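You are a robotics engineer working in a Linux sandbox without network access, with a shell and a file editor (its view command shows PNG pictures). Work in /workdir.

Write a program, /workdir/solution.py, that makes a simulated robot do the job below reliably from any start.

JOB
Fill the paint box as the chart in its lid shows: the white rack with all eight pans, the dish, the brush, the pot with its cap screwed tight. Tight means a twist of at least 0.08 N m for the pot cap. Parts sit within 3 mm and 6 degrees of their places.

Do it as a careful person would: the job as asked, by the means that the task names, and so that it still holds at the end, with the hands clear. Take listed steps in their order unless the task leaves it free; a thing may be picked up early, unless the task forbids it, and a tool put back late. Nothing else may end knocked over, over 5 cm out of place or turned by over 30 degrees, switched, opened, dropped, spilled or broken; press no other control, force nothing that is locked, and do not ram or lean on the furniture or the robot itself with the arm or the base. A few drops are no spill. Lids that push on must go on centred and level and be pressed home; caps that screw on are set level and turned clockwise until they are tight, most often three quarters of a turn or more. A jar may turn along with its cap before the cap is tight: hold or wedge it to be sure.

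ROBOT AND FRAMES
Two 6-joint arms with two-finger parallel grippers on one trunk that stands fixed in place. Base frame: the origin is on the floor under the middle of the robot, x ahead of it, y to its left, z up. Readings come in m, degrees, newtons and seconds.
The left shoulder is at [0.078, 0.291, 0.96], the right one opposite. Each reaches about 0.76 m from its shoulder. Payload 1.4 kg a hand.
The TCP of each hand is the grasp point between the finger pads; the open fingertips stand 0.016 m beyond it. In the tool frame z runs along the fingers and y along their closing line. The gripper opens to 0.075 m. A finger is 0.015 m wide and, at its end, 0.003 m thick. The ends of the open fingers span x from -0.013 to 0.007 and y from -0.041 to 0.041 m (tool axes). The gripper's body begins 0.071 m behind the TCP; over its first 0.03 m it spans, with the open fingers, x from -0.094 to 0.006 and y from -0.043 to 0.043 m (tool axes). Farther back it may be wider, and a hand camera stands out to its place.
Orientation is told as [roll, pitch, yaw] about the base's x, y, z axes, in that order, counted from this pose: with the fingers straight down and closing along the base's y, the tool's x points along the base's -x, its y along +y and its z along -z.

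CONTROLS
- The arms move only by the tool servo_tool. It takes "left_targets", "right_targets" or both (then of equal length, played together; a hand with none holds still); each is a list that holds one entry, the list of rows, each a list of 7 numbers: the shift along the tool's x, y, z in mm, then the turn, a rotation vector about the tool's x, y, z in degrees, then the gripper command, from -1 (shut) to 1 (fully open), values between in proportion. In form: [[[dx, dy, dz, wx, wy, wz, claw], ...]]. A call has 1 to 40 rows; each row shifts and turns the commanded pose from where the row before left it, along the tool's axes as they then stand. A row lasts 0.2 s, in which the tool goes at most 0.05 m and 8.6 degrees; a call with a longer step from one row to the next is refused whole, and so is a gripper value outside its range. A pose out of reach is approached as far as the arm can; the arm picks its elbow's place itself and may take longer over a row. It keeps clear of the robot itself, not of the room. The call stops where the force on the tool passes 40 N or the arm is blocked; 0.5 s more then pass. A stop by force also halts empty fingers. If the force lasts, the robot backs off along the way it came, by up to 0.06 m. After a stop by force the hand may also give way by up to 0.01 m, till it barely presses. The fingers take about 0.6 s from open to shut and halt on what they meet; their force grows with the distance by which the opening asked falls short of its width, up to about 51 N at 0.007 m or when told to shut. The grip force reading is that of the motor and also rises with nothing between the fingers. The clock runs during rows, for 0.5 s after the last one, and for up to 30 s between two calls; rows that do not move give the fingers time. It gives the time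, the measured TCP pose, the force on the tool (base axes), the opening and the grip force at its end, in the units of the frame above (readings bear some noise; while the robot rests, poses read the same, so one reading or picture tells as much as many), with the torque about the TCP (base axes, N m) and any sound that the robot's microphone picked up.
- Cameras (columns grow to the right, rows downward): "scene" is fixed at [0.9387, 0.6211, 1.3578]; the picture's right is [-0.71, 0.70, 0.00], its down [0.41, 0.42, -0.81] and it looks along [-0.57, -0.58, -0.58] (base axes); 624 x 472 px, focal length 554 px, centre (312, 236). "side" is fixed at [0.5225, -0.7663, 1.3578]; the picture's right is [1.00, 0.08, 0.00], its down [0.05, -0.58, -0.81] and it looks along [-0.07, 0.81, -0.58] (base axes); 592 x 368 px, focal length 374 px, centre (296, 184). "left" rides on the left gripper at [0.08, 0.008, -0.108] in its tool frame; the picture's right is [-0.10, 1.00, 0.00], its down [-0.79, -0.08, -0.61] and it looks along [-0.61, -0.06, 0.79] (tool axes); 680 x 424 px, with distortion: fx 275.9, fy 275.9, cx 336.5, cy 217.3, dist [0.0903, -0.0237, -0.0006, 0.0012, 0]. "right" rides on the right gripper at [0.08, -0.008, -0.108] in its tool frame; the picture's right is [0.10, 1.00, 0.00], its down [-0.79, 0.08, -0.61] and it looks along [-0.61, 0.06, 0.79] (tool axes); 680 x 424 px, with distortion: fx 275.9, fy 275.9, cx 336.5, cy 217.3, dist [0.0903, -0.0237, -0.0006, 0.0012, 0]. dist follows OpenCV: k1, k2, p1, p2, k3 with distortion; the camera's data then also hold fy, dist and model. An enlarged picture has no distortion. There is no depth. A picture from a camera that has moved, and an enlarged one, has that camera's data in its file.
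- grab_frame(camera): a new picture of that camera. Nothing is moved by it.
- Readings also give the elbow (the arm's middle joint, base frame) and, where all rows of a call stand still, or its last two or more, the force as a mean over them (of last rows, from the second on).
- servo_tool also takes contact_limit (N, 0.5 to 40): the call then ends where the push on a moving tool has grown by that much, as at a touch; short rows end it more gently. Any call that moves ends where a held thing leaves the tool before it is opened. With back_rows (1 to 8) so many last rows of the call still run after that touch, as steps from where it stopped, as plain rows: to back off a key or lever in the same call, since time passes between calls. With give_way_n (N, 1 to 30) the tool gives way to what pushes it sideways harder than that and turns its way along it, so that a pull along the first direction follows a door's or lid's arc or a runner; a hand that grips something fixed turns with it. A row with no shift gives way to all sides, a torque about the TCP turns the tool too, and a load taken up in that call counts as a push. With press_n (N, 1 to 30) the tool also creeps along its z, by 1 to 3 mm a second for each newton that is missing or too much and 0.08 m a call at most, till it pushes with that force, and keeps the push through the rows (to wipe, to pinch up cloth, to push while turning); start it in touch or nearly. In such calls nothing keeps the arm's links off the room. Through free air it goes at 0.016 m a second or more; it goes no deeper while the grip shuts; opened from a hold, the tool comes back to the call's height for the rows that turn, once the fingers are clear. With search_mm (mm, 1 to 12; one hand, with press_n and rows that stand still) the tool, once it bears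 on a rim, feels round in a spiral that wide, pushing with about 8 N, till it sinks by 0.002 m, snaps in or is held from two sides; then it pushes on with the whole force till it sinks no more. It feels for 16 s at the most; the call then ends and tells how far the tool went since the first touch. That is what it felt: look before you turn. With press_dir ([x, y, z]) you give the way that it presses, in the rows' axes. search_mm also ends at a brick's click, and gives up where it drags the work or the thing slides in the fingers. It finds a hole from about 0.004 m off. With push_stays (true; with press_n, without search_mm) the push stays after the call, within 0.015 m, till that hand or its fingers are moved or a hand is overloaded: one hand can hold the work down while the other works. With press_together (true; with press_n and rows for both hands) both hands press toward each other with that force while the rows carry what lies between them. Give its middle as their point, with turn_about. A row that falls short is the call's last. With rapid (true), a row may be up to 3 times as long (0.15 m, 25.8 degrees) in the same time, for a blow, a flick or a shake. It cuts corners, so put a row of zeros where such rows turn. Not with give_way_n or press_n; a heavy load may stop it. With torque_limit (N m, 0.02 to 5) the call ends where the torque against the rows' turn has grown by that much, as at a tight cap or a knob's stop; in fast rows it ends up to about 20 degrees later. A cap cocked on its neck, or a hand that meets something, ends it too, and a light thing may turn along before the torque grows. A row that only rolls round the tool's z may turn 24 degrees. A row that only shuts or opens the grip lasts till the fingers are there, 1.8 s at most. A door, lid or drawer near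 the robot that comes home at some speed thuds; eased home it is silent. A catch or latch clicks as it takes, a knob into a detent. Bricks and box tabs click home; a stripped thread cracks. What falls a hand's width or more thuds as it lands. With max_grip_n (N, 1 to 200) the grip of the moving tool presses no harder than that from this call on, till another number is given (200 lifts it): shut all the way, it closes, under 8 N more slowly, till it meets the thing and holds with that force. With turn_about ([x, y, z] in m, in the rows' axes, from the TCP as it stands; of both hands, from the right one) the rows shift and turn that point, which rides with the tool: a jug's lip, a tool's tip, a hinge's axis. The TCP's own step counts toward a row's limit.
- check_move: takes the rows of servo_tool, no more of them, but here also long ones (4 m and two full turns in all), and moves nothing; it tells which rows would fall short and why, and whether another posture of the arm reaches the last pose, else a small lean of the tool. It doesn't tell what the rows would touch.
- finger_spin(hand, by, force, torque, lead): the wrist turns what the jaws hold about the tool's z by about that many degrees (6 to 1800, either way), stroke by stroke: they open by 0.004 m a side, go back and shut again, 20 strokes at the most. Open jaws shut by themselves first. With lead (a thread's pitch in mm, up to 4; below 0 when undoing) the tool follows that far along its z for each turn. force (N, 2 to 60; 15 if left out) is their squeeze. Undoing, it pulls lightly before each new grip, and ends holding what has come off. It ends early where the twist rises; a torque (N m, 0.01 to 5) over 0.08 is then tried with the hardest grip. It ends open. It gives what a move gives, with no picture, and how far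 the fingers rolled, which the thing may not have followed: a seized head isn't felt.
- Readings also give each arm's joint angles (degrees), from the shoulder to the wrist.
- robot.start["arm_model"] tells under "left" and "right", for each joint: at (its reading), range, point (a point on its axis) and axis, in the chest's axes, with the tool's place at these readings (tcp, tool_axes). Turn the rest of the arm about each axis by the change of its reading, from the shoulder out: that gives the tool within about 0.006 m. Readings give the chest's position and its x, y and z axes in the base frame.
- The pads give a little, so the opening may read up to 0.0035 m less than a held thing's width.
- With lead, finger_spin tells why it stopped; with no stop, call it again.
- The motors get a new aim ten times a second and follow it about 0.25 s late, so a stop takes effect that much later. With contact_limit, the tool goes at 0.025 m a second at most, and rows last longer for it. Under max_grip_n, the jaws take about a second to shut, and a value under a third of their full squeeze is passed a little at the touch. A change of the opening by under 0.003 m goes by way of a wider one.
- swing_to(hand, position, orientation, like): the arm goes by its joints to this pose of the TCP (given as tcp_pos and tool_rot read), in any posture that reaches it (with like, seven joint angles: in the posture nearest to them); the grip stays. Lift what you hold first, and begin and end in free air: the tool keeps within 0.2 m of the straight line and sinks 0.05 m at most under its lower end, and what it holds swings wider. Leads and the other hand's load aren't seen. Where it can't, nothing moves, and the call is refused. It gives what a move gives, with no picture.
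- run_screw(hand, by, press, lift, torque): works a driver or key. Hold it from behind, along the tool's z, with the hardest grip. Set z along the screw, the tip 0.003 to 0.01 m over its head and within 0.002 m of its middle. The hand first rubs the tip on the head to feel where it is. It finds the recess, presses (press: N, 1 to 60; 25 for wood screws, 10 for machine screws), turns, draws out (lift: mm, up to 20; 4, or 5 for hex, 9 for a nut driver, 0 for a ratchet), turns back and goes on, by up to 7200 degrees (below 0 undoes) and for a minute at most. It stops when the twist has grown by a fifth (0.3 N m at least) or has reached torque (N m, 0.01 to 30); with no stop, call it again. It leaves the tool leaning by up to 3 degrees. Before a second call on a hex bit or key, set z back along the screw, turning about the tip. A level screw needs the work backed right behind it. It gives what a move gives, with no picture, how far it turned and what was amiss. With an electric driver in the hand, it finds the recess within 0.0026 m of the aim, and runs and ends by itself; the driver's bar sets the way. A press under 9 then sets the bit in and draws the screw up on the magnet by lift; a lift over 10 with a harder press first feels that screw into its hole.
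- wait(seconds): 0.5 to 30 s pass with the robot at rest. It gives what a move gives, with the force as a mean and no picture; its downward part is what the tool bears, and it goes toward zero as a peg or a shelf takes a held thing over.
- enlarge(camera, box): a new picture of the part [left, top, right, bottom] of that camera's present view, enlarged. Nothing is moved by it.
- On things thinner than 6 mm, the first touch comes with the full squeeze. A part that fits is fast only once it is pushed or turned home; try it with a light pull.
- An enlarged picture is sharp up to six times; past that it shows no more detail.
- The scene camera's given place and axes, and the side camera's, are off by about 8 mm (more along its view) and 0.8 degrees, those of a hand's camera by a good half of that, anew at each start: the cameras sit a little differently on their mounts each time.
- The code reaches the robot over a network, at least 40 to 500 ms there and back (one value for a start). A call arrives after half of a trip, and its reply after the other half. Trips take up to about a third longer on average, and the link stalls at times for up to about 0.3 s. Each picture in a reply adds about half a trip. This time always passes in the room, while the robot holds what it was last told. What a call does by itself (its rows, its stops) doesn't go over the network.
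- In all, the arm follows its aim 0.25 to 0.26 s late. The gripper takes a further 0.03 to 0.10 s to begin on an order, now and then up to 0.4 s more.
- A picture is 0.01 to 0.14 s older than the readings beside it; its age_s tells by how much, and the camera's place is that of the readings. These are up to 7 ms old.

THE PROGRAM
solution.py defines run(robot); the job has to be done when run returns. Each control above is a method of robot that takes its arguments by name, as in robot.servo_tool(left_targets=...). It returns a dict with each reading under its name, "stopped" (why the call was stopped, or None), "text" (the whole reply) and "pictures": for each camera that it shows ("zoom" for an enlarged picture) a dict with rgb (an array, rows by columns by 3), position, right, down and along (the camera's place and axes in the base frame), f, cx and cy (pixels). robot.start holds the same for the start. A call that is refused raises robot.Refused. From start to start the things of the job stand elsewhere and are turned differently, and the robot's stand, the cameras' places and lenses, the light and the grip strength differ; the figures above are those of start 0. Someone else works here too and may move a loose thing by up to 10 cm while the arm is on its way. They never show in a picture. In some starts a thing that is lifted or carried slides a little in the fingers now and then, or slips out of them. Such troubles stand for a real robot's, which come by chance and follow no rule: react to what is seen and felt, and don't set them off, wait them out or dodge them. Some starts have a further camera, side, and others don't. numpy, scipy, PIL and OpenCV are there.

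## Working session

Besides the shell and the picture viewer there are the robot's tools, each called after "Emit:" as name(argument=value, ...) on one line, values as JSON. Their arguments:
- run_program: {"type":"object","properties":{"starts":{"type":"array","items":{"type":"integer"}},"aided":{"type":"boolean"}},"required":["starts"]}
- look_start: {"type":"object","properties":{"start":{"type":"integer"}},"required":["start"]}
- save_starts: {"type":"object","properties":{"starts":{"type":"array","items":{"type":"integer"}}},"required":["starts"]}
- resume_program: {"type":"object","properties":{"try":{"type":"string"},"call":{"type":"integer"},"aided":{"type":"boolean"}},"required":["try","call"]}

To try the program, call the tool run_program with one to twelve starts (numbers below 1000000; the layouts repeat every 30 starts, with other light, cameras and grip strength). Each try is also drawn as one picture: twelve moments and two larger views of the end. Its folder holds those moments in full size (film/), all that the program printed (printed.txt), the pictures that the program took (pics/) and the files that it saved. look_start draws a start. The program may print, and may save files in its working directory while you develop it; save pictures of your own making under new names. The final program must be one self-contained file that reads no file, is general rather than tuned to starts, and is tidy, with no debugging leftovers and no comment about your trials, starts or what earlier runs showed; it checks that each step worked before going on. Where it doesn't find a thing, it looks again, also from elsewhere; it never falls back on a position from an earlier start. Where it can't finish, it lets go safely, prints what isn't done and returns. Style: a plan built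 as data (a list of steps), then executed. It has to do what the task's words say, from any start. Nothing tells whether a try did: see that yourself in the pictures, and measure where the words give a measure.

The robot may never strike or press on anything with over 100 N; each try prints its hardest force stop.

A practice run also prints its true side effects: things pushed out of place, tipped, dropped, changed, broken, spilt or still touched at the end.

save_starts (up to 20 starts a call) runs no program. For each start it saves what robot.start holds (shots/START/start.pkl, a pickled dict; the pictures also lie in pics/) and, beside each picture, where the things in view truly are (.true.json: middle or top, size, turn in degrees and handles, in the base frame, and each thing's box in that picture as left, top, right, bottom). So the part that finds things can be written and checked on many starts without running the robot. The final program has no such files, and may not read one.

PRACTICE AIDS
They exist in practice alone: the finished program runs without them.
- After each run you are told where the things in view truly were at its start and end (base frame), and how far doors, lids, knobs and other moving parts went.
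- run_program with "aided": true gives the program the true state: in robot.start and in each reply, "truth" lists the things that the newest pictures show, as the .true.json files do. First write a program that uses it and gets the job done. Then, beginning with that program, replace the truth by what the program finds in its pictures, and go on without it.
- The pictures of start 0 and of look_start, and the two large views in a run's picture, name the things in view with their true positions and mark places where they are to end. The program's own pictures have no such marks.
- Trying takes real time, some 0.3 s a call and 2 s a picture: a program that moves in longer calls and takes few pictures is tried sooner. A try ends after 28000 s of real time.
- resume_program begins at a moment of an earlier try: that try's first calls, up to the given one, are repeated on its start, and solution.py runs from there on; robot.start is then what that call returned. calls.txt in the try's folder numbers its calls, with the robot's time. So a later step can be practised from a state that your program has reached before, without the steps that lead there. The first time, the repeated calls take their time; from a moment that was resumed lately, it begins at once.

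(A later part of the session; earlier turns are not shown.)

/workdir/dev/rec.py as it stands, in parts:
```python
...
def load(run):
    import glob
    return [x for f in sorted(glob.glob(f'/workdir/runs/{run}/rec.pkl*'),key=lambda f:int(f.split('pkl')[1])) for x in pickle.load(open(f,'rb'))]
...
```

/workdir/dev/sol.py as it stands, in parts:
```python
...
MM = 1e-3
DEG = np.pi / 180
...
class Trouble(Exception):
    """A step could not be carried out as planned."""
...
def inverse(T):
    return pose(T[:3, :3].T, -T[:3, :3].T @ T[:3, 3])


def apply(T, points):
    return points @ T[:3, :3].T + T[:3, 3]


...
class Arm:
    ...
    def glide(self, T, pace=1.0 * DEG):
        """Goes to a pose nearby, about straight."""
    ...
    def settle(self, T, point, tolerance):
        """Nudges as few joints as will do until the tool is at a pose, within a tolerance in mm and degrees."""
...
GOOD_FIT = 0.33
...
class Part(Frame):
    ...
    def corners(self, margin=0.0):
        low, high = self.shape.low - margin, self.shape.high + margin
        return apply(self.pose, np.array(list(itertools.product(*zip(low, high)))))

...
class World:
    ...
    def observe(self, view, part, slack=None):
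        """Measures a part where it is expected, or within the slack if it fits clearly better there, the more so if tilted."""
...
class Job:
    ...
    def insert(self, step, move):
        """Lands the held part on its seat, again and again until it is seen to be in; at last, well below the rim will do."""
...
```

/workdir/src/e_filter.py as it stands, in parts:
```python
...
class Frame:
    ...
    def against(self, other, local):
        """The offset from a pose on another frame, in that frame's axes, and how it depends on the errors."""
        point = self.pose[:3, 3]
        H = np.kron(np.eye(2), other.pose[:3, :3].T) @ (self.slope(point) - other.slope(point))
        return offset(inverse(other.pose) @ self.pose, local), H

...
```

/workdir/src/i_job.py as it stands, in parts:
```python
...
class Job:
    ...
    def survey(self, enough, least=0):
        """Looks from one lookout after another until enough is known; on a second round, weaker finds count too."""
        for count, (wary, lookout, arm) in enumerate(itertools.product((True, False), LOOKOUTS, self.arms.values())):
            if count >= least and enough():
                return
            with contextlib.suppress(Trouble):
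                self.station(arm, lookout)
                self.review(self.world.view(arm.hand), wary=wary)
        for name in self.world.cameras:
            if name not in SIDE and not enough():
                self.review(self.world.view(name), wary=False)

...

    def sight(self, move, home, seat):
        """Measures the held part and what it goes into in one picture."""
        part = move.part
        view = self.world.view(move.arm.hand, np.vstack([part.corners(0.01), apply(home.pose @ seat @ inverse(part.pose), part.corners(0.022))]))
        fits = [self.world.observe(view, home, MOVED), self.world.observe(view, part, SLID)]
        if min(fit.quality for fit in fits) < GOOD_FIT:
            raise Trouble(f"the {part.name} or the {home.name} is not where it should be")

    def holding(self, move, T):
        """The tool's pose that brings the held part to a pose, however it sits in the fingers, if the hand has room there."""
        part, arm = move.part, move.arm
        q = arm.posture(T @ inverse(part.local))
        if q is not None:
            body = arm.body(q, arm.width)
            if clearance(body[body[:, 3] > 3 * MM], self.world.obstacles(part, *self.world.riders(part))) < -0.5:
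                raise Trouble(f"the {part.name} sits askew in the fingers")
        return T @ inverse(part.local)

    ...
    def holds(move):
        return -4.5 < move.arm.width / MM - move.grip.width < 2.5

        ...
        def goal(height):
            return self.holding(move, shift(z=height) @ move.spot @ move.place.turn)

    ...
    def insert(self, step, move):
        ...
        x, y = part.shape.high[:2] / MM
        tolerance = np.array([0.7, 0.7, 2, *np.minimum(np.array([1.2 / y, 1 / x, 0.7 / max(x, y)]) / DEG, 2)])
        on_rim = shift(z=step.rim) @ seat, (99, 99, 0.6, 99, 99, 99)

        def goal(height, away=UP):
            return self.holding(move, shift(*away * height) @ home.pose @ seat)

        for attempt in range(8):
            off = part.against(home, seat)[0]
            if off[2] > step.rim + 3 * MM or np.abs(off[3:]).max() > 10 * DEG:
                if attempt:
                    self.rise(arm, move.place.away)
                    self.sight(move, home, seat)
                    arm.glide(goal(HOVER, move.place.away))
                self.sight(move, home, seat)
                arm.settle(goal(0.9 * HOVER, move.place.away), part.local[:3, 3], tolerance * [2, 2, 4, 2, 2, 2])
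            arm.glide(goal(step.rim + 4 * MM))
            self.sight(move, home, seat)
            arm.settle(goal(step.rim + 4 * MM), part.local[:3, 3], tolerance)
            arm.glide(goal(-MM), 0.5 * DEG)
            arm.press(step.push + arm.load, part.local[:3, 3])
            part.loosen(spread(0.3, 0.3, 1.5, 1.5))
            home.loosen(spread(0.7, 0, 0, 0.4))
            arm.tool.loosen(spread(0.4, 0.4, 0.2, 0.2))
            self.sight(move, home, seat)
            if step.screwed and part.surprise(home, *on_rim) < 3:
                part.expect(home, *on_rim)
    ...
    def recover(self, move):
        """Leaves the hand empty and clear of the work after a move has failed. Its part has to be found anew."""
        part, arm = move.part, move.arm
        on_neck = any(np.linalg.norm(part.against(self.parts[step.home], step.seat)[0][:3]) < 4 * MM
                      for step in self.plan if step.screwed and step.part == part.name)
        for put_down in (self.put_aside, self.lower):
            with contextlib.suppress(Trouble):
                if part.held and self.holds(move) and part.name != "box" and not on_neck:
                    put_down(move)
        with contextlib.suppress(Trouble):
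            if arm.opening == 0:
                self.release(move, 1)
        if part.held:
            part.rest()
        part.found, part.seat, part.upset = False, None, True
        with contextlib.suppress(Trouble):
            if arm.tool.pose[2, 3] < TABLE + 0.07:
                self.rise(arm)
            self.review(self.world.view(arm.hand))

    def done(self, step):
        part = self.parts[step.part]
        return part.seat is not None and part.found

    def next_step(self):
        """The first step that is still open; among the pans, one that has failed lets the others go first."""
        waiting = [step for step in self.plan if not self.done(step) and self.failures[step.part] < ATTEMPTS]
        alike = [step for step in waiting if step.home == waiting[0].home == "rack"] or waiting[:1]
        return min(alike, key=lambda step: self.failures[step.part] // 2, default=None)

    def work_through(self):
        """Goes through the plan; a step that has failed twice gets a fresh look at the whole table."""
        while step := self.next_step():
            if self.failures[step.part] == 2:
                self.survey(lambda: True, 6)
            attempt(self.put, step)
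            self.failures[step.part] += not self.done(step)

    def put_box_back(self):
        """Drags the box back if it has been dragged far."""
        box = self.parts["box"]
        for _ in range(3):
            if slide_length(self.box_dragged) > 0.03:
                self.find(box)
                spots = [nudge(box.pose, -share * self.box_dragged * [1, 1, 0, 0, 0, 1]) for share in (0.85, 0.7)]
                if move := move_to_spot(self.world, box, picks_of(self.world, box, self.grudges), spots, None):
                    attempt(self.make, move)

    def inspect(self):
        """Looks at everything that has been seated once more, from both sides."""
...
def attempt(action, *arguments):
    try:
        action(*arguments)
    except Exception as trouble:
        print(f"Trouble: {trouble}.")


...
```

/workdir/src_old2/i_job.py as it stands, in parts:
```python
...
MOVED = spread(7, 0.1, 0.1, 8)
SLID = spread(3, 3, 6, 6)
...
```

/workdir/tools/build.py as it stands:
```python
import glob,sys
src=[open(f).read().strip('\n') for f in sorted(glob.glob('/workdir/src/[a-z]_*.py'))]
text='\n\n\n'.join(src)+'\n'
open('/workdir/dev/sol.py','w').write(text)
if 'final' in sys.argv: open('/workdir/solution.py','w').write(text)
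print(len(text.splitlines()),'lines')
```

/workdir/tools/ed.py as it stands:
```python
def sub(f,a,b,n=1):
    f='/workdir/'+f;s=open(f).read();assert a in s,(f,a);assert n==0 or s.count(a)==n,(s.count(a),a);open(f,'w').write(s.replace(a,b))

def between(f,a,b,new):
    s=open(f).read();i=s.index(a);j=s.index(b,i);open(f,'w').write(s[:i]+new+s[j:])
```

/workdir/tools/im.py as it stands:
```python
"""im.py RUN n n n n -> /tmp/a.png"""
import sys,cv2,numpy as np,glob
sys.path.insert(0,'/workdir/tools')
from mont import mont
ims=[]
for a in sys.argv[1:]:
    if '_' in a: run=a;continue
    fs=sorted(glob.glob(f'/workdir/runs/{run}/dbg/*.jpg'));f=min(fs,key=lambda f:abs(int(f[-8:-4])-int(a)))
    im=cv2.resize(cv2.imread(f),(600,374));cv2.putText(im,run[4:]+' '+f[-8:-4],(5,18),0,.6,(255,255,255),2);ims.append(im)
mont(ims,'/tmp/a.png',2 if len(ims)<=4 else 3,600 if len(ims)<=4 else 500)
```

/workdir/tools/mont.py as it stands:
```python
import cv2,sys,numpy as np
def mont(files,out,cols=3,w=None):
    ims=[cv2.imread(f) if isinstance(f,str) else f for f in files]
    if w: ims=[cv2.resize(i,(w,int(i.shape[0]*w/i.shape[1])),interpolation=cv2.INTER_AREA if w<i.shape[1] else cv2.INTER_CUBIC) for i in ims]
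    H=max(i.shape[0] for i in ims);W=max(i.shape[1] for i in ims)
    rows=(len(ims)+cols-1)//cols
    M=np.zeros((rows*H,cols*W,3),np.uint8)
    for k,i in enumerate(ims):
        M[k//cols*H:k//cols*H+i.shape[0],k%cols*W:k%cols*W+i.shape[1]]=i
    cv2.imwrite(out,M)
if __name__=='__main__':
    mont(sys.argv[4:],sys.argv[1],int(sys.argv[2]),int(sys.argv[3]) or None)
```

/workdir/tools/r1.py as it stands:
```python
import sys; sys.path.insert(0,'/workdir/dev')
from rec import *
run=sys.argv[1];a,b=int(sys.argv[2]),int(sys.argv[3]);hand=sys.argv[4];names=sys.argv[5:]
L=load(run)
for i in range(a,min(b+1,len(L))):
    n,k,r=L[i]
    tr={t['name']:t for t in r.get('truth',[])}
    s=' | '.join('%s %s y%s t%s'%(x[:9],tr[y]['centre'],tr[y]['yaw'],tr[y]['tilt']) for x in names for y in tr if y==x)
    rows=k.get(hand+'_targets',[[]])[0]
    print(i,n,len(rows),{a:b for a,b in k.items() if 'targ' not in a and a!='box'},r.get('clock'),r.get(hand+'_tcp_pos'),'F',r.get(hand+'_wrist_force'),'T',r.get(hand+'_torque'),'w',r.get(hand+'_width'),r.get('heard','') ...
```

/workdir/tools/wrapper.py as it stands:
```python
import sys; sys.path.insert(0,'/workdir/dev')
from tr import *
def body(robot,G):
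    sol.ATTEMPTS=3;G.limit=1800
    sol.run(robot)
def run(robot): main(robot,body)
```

```bash
cd /workdir && awk -F'[][ ]' '$2>=355 && $2<=436' runs/034_start277/trace.txt | cut -c1-170; python tools/im.py 034_start277 368 406 421 422 423 427
```

```text
[355 955]   sight [-1.6 -0.2 29.6  0.1  0.6  0.2] q [0.68, 0.74] true [-1.5  0.4 28.9] yaw 90 tilt 0
[358 964]   glide err [ 1.7 -1.3  3.8 -0.2 -0.2  0.1]
[359 964]   sight [-1.6  0.6  8.9  0.1  0.  -0.2] q [0.65, 0.76] true [-1.5  0.4  8.9] yaw 90 tilt 0
[362 971]   glide err [-1.1  0.8 -7.4  0.2  0.2 -0. ]
[364 974]   press moved [-1.5  1.  -7.2  0.2  0.5  0.1] F [-3.4, 1.5, 5.0]
[365 974]   sight [ 0.5  0.1  0.1 -0.1 -1.6 -0.3] q [0.66, 0.72] true [ 0.5  0.5 -0.1] yaw 90 tilt 0
[365 974]    surprise 0.8
[368 979]    surprise 0.2
[368 979]  SEAT pot q0.85 c1.00 s0.97 [ 0.   0.1  0.1 -0.1  0.  -0. ] true [ 0.5  0.5 -0.1] yaw 90 tilt 0
[371 985]    side found cap True up -1.00 err [7.7 1.5 0. ] z 0.766 tilt 180
[371 985] PICK cap left w 37.2 lean -170 cost 1.4 -1.0 HANDOVER q [21. 49. 81. 42. 91.  5.]
[373 991]  approached True err [8.2 2.5 0. ] z 0.766 tilt 180
[378 1002]  held w 35.2 in hand [ 1.38 -0.01 -0.78 -0.01 -0.05  0.04]
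[392 1038]   glide err [ 1.2 -0.   3.   0.1 -0.5 -0. ]
[392 1038]  held w 35.2 in hand [-0.04 -0.01 -0.42 -0.03  0.02 -0.12]
[392 1038]  recover cap None
[394 1049]  set down at [480. -30.] -30
[399 1066]   glide err [-1.3 -0.8 -5.4 -0.3  0.3 -0. ]
[401 1069]   press moved [ 0.5  0.2  0.2  0.   0.  -0.1] F [-0.6, -0.2, 3.8]
[404 1073]  set [482.44 -31.94] err [7.4 4.1 0. ] z 0.766 tilt 0
[406 1076]    found cap [482. -32.] err [7.4 4.2 0. ] z 0.766 tilt 0
[409 1085]    side found cap True up 1.00 err [8.8 3.6 0. ] z 0.766 tilt 0
[409 1085] PICK cap left w 37 lean 42 cost 3.4 5.9  q [ 33.  49.  87.  11.  63. -35.]
[412 1102]  approached True err [7.9 3.5 0. ] z 0.766 tilt 0
[417 1112]   glide err [ 1.1  0.   3.8 -0.2 -0.4 -0. ]
[417 1112]  held w 34.5 in hand [-0.79  0.01  0.11  0.08 -0.76  0.12]
[420 1119]   sight [ 0.9  2.2 33.5  0.2 -1.   0.2] q [0.76, 0.75] true [ 0.8  2.1 33.8] yaw -60 tilt 1
[423 1125]    poor pot 0.27 0.88
[423 1125]  recover cap the cap or the pot is not where it should be
[424 1128]   glide err [ 1.6 -0.2  7.7 -0.2 -0.7 -0.1]
[424 1128]  set down at [480. -30.] 30
[427 1138]   glide err [ -5.3   7.1 -18.1   2.    1.4   0.3]
[428 1141]   glide err [-10.1  10.2 -25.6   3.    2.2   0.2]
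[430 1143]   press moved [-0.  -0.6  1.7 -0.3 -0.  -0.1] F [-0.5, -0.2, 4.8]
[431 1146]   glide err [-10.6   9.5 -23.1   2.7   2.6   0.3]
[435 1150] TROUBLE the cap or the pot is not where it should be
[435 1150]  ABOUT cap err [ 7.2  2.1 -0. ] z 0.792 tilt 0
```

View /tmp/a.png

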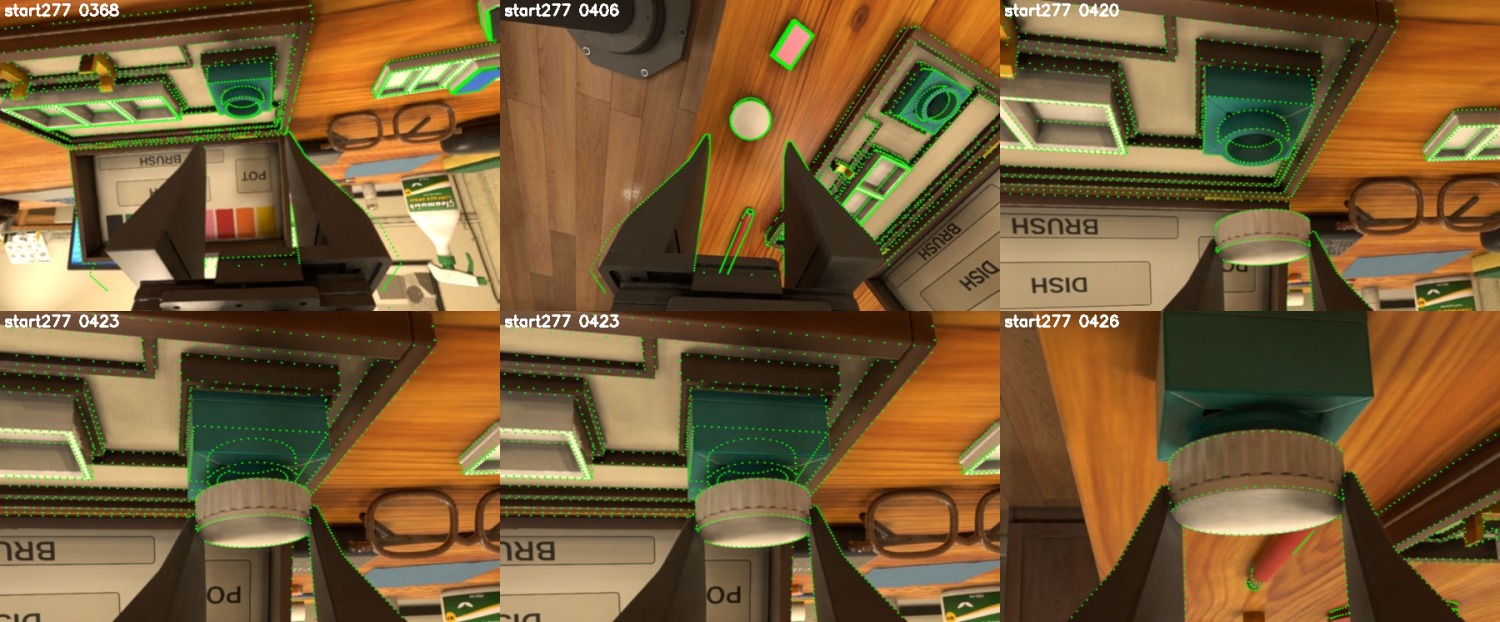

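```bash
cd /workdir && python tools/r1.py 034_start277 417 432 left "water pot" "pot cap" | cut -c1-250; python - <<'E'
import cv2
a=cv2.imread('/workdir/runs/034_start277/dbg/0423.jpg');print(a.shape)
import glob;print(sorted(glob.glob('/workdir/runs/034_start277/pics/42*')))
cv2.imwrite('/tmp/a.png',cv2.resize(a,None,fx=1.6,fy=1.6))
E
```

```text
417 servo_tool 8 {} 1112.2 [0.474, -0.029, 0.8103] F [1.6, -0.6, -1.1] T [-0.03, 0.0, 0.02] w 0.0345  water pot [0.61, 0.032, 0.782] y-5.0 t0 | pot cap [0.474, -0.036, 0.797] y-151.0 t1
418 servo_tool 26 {} 1118.6 [0.6049, 0.0332, 0.8482] F [-1.6, 1.1, -0.5] T [-0.02, -0.02, -0.02] w 0.0345  water pot [0.61, 0.032, 0.782] y-5.0 t0 | pot cap [0.611, 0.034, 0.835] y-65.0 t1
419 grab_frame water pot [0.61, 0.032, 0.782] y-5.0 t0 | pot cap [0.611, 0.034, 0.835] y-65.0 t1
420 enlarge water pot [0.61, 0.032, 0.782] y-5.0 t0 | pot cap [0.611, 0.034, 0.835] y-65.0 t1
421 servo_tool 5 {} 1122.2 [0.605, 0.0309, 0.8483] F [-8.7, 4.7, -0.7] T [-0.05, -0.06, 0.01] w 0.0345  water pot [0.61, 0.032, 0.782] y-5.0 t0 | pot cap [0.611, 0.031, 0.835] y-66.0 t1
422 servo_tool 8 {} 1124.6 [0.6047, 0.0303, 0.8221] F [1.3, -1.4, -0.1] T [0.03, 0.02, 0.02] w 0.0345  water pot [0.61, 0.031, 0.789] y-5.0 t1 | pot cap [0.61, 0.031, 0.808] y-65.0 t1
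423 enlarge water pot [0.61, 0.031, 0.789] y-5.0 t1 | pot cap [0.61, 0.031, 0.808] y-65.0 t1
424 servo_tool 10 {} 1128.2 [0.6034, 0.0317, 0.85] F [1.3, -0.6, -0.7] T [0.02, 0.02, 0.01] w 0.0345  water pot [0.608, 0.032, 0.817] y-5.0 t2 | pot cap [0.608, 0.032, 0.836] y-65.0 t2
425 servo_tool 26 {} 1134.7 [0.471, -0.0263, 0.8065] F [-0.1, -0.4, 1.0] T [0.0, -0.02, -0.05] w 0.0345  water pot [0.471, -0.032, 0.775] y-90.0 t2 | pot cap [0.471, -0.032, 0.793] y-151.0 t2
426 enlarge water pot [0.471, -0.032, 0.775] y-90.0 t2 | pot cap [0.471, -0.032, 0.793] y-151.0 t2
427 servo_tool 9 {} 1137.9 [0.4786, -0.0322, 0.8044] F [1.8, 0.3, 5.1] T [0.1, 0.14, -0.03] w 0.0345  water pot [0.478, -0.04, 0.774] y-91.0 t1 | pot cap [0.478, -0.04, 0.793] y-151.0 t1
428 servo_tool 9 {} 1140.6 [0.4834, -0.0353, 0.8037] F [-5.5, 3.7, 5.2] T [-0.04, 0.09, -0.01] w 0.0345  water pot [0.483, -0.043, 0.774] y-91.0 t1 | pot cap [0.483, -0.043, 0.793] y-151.0 t1
429 servo_tool 4 {} 1142.2 [0.4834, -0.0352, 0.8041] F [-0.5, -0.2, 4.8] T [0.0, 0.04, 0.03] w 0.0345  water pot [0.483, -0.043, 0.774] y-91.0 t1 | pot cap [0.483, -0.043, 0.793] y-151.0 t1
430 servo_tool 2 {} 1143.4 [0.4834, -0.0359, 0.8054] F [-2.3, 0.7, 0.8] T [-0.01, -0.02, 0.0] w 0.0345  water pot [0.483, -0.043, 0.774] y-91.0 t1 | pot cap [0.483, -0.043, 0.793] y-151.0 t1
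431 servo_tool 8 {} 1145.8 [0.4939, -0.0453, 0.8039] F [-0.9, 0.6, 3.5] T [0.03, 0.09, 0.05] w 0.0345  water pot [0.495, -0.053, 0.775] y-91.0 t2 | pot cap [0.494, -0.053, 0.793] y-151.0 t2
432 servo_tool 3 {} 1147.2 [0.4948, -0.0451, 0.805] F [-1.7, 1.4, 0.5] T [-0.01, 0.0, -0.02] w 0.0508  water pot [0.495, -0.053, 0.774] y-91.0 t0 | pot cap [0.495, -0.053, 0.792] y-151.0 t0
(423, 680, 3)
['/workdir/runs/034_start277/pics/420_left.json', '/workdir/runs/034_start277/pics/420_left.png', '/workdir/runs/034_start277/pics/422_left.json', '/workdir/runs/034_start277/pics/422_left.png', '/workdir/runs/034_start277/pics/423_zoom.json', '/workdir/runs/034_start277/pics/423_zoom.png', '/workdir/runs/034_start277/pics/425_left.json', '/workdir/runs/034_start277/pics/425_left.png', '/workdir/runs/034_start277/pics/428_zoom.json', '/workdir/runs/034_start277/pics/428_zoom.png']
```

View /tmp/a.png

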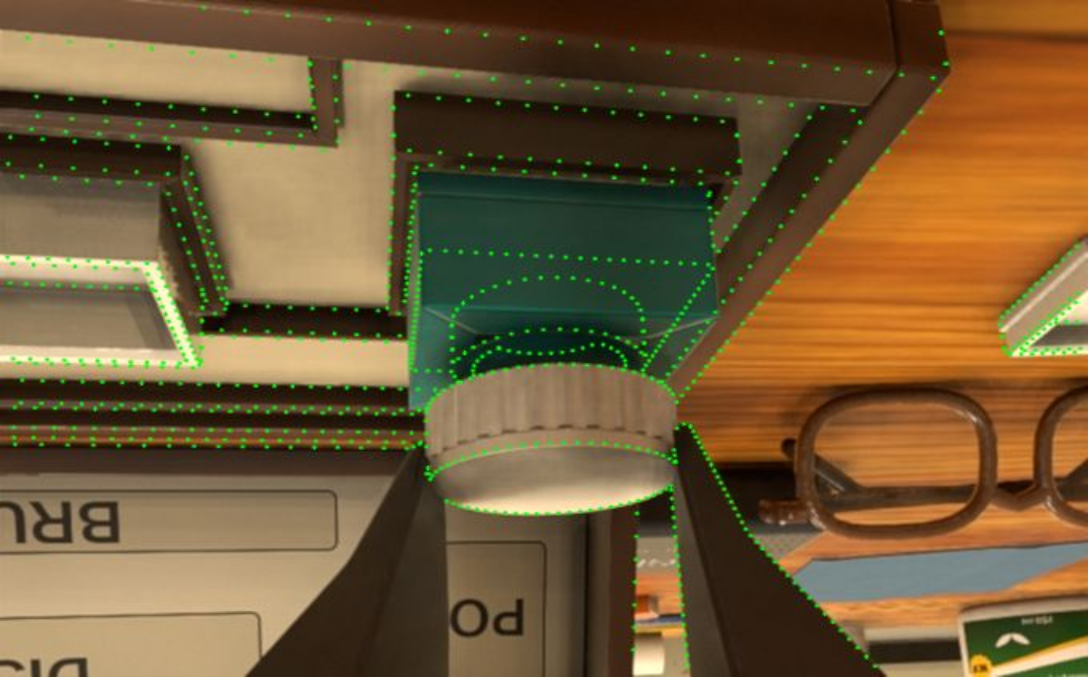

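```bash
cd /workdir; cat > tools/z3.py <<'E'
import sys,glob,os; sys.path.insert(0,'/workdir/dev')
from rec import *
for run in sorted(os.listdir('/workdir/runs')):
    if run[:3]<'019' or not glob.glob(f'/workdir/runs/{run}/rec.pkl*'): continue
    try: L=load(run)
    except Exception as e: continue
    out=[];n=0
    for i,(nm,k,r) in enumerate(L):
        tr={t['name']:t for t in r.get('truth',[])}
        if nm=='servo_tool' and 'water pot' in tr and 'pot cap' in tr:
            p,c=np.array(tr['water pot']['centre']),np.array(tr['pot cap']['centre'])
            if np.hypot(*(p-c)[:2])<.006 and c[2]>.7995 and c[2]<.82 and n<7:
                out.append('%.0f/%.0f'%((c[2]-.8)*1e3,(p[2]-.782)*1e3));n+=1
    if out: print(run,' '.join(out))
E
timeout 560 python tools/z3.py
```

```text
019_start32 2/0 3/0 5/0 5/0 1/0 0/0 0/0
019_start33 2/1 4/3 4/3 4/3 4/3 3/2 2/2
019_start35 3/0 2/0 7/0 10/10 4/4 10/9 11/11
019_start36 5/0 6/0 4/0 6/0 2/0 2/0 2/0
019_start38 8/0 6/0 0/0 0/0 0/0 0/0 0/0
019_start41 4/0 1/0 0/0 1/0 0/0 0/0 0/0
019_start42 3/0 4/0 0/0 0/0 0/0 0/0 0/0
019_start46 3/0 7/0 2/0 0/0 1/0 0/0 0/0
020_start43 6/0 6/0 2/2 1/1 1/1 0/0 0/0
020_start44 1/1 2/1 4/3 1/0 0/0 0/0 0/0
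020_start45 5/0 5/0 1/0 1/0 1/0 0/0 0/0
020_start72 4/0 5/0 4/0 0/0 0/0 0/0 0/0
021_start47 4/0 1/0 0/0 1/0 0/0 0/0 0/0
021_start48 1/1 2/2 4/3 4/3 4/3 3/3 3/3
021_start49 2/0 4/0 1/0 0/0 0/0 0/0 0/0
021_start73 2/1 3/0 1/1 0/0 0/0 0/0 0/0
022_start63 3/0 1/0 0/0 0/0 0/0 0/0 0/0
022_start64 3/0 4/0 7/0 1/0 1/1
022_start66 1/0 1/0 5/0 3/0 2/0 2/0 4/4
024_start43 4/0 5/0 5/0 6/0 1/1 1/0 1/0
024_start48 3/0 4/0 5/0 5/0 1/0 1/0 1/0
027_start100 5/0 5/0 2/1 0/0 1/0 0/0 0/0
027_start102 0/0 4/3 1/0 0/0 0/0 0/0 0/0
027_start104 3/0 3/0 5/0 1/1 0/0 0/0 0/0
027_start61 4/3 5/5 6/6 7/6 6/6 1/0 0/0
027_start90 6/0 3/0 0/0 0/0 0/0 0/0 0/0
027_start95 9/0 2/2 4/4 4/3 7/6 3/2 0/0
027_start97 2/0 3/0 1/0 0/0 1/0 0/0 0/0
027_start99 5/0 1/1 0/0 0/0 0/0 0/0 0/0
028_start124 3/1 3/0 3/0 4/0 0/0 0/0 1/0
028_start126 8/0 6/0 6/0 6/0 3/0 0/0 1/0
028_start131 3/0 4/0 4/0 1/0 0/0 0/0 0/0
028_start132 2/0 5/0 5/0 5/0 1/1 0/0 0/0
028_start135 4/0 6/0 5/0 1/0 0/0 1/0 0/0
028_start136 4/0 6/0 6/0 6/0 0/0 0/0 0/0
028_start137 3/0 4/0 5/0 2/0 2/0 2/0 0/0
028_start139 4/0 6/0 5/0 2/0 0/0 0/0 0/0
030_start126 4/0 6/0 2/0 0/0 1/0 0/0 1/0
030_start180 4/0 5/0 1/0 0/0 1/0 0/0 0/0
030_start181 3/0 3/0 4/0 6/0 1/1 0/0 1/0
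030_start187 8/0 5/0 7/0 1/1 5/5 4/4 3/2
030_start189 4/0 5/0 8/0 1/0 0/0 0/0 0/0
030_start190 3/0 6/0 1/0 0/0 1/0 0/0 0/0
030_start193 3/0 6/0 2/2 1/0 1/0 0/0 0/0
030_start198 3/0 1/0 0/0 0/0 0/0 0/0 0/0
031_start126 3/0 6/0 1/0 0/0 0/0 1/0 1/0
031_start216 4/0 5/0 2/1 1/0 1/0 1/0 1/1
031_start219 5/0 5/0 1/1 1/0 1/0 0/0 0/0
031_start222 3/0 6/0 2/2 0/0 0/0 0/0 0/0
031_start223 3/0 3/0 7/0 1/0 0/0 0/0 0/0
031_start226 5/0 5/0 2/0 0/0 1/0 0/0 1/0
031_start228 1/1 2/2 3/3 3/2 3/3 3/3 3/3
032_start211 2/-8 2/-8 0/-8 2/-8 3/-8 4/-8 2/-8
032_start240 3/0 4/0 1/1 0/0 0/0 0/0 0/0
032_start241 1/0 5/4 11/11 6/5 1/0 0/0 1/1
032_start242 3/0 6/0 1/0 0/0 1/0 1/0 0/0
032_start244 3/0 4/0 4/0 1/0 1/0 0/0 0/0
032_start245 1/1 3/3 5/5 1/0 0/0 1/1 0/0
032_start248 3/0 4/0 3/0 0/0 0/0 0/0 0/0
032_start251 4/0 5/0 1/0 0/0 1/0 0/0 0/0
032_start254 3/0 5/0 2/0 2/0 2/0 0/0 0/0
032_start255 4/0 6/0 6/0 1/1 0/0 1/0 0/0
032_start256 3/2 4/3 4/4 4/4 4/3 4/4 5/4
032_start257 2/1 4/0 7/0 6/0 0/0 0/0 1/0
034_start276 5/0 2/0 0/0 0/0 1/0 0/0 0/0
034_start277 8/7
034_start304 5/0 5/0 1/1 0/0 1/0 0/0 0/0
034_start305 1/0 3/2 4/4 3/3 0/0 0/0 0/0
```

```bash
cd /workdir && python - <<'E'
import sys; sys.path.insert(0,'tools')
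from ed import *
between('src/i_job.py','    def sight(self, move, home, seat):','    def holding(','''    def sight(self, move, home, seat):
        """Measures the held part and what it goes into in one picture."""
        part = move.part
        view = self.world.view(move.arm.hand, np.vstack([part.corners(0.01), apply(home.pose @ seat @ inverse(part.pose), part.corners(0.022))]))
        if self.at_neck(part):
            home = home.home or home
        fits = [self.world.observe(view, home, MOVED), self.world.observe(view, part, SLID)]
        if min(fit.quality for fit in fits) < GOOD_FIT:
            raise Trouble(f"the {part.name} or the {home.name} is not where it should be")

    def at_neck(self, part):
        """Whether a cap is so close over its pot that the thread may have caught, and the pot may hang on it."""
        return any((np.abs(part.against(self.parts[step.home], step.seat)[0][:3]) < np.array([5, 5, 18]) * MM).all()
                   for step in self.plan if step.screwed and step.part == part.name)

''')
sub('src/i_job.py','''            off = part.against(home, seat)[0]
            if off[2] > step.rim + 3 * MM or np.abs(off[3:]).max() > 10 * DEG:
''','''            off, hop = part.against(home, seat)[0], step.rim + 4 * MM
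            if self.at_neck(part):
                hop = max(hop, off[2] + 2 * MM)
            elif off[2] > step.rim + 3 * MM or np.abs(off[3:]).max() > 10 * DEG:
''')
sub('src/i_job.py','''            arm.glide(goal(step.rim + 4 * MM))
            self.sight(move, home, seat)
            arm.settle(goal(step.rim + 4 * MM), part''','''            arm.glide(goal(hop))
            self.sight(move, home, seat)
            arm.settle(goal(hop), part''')
between('src/i_job.py','        on_neck = any(','        with contextlib.suppress(Trouble):\n            if arm.opening == 0','''        for put_down in [self.lower] if self.at_neck(part) else [self.put_aside, self.lower]:
            with contextlib.suppress(Trouble):
                if part.held and self.holds(move) and part.name != "box":
                    put_down(move)
''')
between('src/i_job.py','    def work_through(self):','    def put_box_back','''    def work_through(self):
        """Goes through the plan; a step that has failed twice gets a fresh look at the whole table."""
        while step := self.next_step():
            attempt(self.put, step)
            if not self.done(step):
                self.failures[step.part] += 1
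                if self.failures[step.part] == 2:
                    self.survey(lambda: True, 6)
                    self.inspect()

''')
E
python tools/build.py; cat src/e_filter.py | sed -n 1,111p
```

```text
2424 lines
# ---------------------------------------------------------------- what is known about where things are

class Filter:
    """A Kalman filter over the errors of all frames, six numbers to each."""

    def __init__(self):
        self.frames, self.cov = [], np.zeros((0, 0))

    def update(self, H, information, pull, floor):
        gain = self.cov @ H.T @ np.linalg.inv(np.eye(6) + information @ (H @ self.cov @ H.T + floor))
        self.cov = self.cov - gain @ information @ H @ self.cov
        self.cov = (self.cov + self.cov.T) / 2
        for frame, twist in zip(self.frames, (gain @ pull).reshape(-1, 6)):
            frame.correct(twist)

    def mix(self, slot, rows):
        """Replaces the errors in a slot by a linear mix of all errors."""
        self.cov[slot] = rows @ self.cov
        self.cov[:, slot] = self.cov @ rows.T


class Frame:
    """An uncertain pose that rides on a parent frame, or stands in the room."""

    def __init__(self, kalman, local, doubt, parent=None):
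        self.kalman, self.slot = kalman, slice(len(kalman.cov), len(kalman.cov) + 6)
        kalman.frames.append(self)
        kalman.cov = np.pad(kalman.cov, (0, 6))
        self.reset(local, doubt, parent)

    @property
    def outer(self):
        return self.parent.pose if self.parent else np.eye(4)

    @property
    def pose(self):
        return self.outer @ self.local

    def own_slope(self, point):
        return lever(point - self.pose[:3, 3]) @ np.kron(np.eye(2), self.outer[:3, :3])

    def slope(self, point):
        """How the twist at a point that rides on this frame depends on the filter's errors."""
        H = self.parent.slope(point) if self.parent else np.zeros((6, len(self.kalman.cov)))
        H[:, self.slot] += self.own_slope(point)
        return H

    def correct(self, twist):
        self.local = nudge(self.local, twist)

    def loosen(self, doubt):
        self.kalman.cov[self.slot, self.slot] += doubt

    def fade(self, share):
        self.kalman.cov[self.slot] *= share
        self.kalman.cov[:, self.slot] *= share

    def reset(self, local, doubt, parent=None):
        self.local, self.parent = local, parent
        self.fade(0)
        self.loosen(doubt)

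    def attach(self, parent):
        """Lets the frame ride on another parent from where it is."""
        T = self.pose
        H = self.slope(T[:3, 3]) - (parent.slope(T[:3, 3]) if parent else 0)
        self.parent = parent
        self.local = inverse(self.outer) @ T
        self.kalman.mix(self.slot, np.kron(np.eye(2), self.outer[:3, :3].T) @ H)

    def against(self, other, local):
        """The offset from a pose on another frame, in that frame's axes, and how it depends on the errors."""
        point = self.pose[:3, 3]
        H = np.kron(np.eye(2), other.pose[:3, :3].T) @ (self.slope(point) - other.slope(point))
        return offset(inverse(other.pose) @ self.pose, local), H

    def expect(self, other, local, within):
        """Tells the filter that the pose on another frame is about this, within some mm and degrees."""
        off, H = self.against(other, local)
        information = np.diag((np.array(within) * UNITS) ** -2.0)
        self.kalman.update(H, information, -information @ off, 0)

    def surprise(self, other, local, within):
        """By how many deviations the frame seems to be off a pose on another frame."""
        off, H = self.against(other, local)
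        return deviations(off, H @ self.kalman.cov @ H.T + np.diag(np.array(within) * UNITS) ** 2)


class Linkage(Frame):
    """An arm's joints: they are off their readings by offsets, by the first one's play and by the wrist's sag."""

    def __init__(self, kalman, hand, base):
        super().__init__(kalman, np.eye(4), np.diag(np.array([0.5, 1, 1, 2, 1.3, 2.3]) * DEG) ** 2, base)
        self.hand, self.offsets, self.play, self.q = hand, np.zeros(6), 0.0, None

    def errors(self, q):
        return self.offsets + WRIST_GIVE * burden(self.hand, q) + self.play * np.eye(6)[0]

    def read(self, q):
        if self.q is not None:
            self.play = np.clip(self.play - (q - self.q)[0], -PLAY, PLAY)
        self.q = q
        self.correct(np.zeros(6))

    def own_slope(self, point):
        J = jacobian(self.hand, self.q + self.offsets, apply(inverse(self.outer), point))
        return np.kron(np.eye(2), self.outer[:3, :3]) @ J

    def correct(self, twist):
        self.offsets = self.offsets + twist
        self.local = forward(self.hand, self.q + self.errors(self.q))
```

```bash
cd /workdir && python - <<'E'
import sys; sys.path.insert(0,'tools')
from ed import *
between('src/i_job.py','    def work_through(self):','    def put_box_back','''    def work_through(self):
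        """Goes through the plan. A failure may have unseated what the part goes into; a second one calls for a fresh look at the table."""
        while step := self.next_step():
            attempt(self.put, step)
            if not self.done(step):
                self.failures[step.part] += 1
                if self.failures[step.part] == 2:
                    self.survey(lambda: True, 6)
                if self.parts[step.home].seat is not None:
                    self.inspect()

''')
E
python tools/build.py; cp dev/sol.py dev/sol035.py; cp tools/wrapper.py solution.py
```

```text
2425 lines
```

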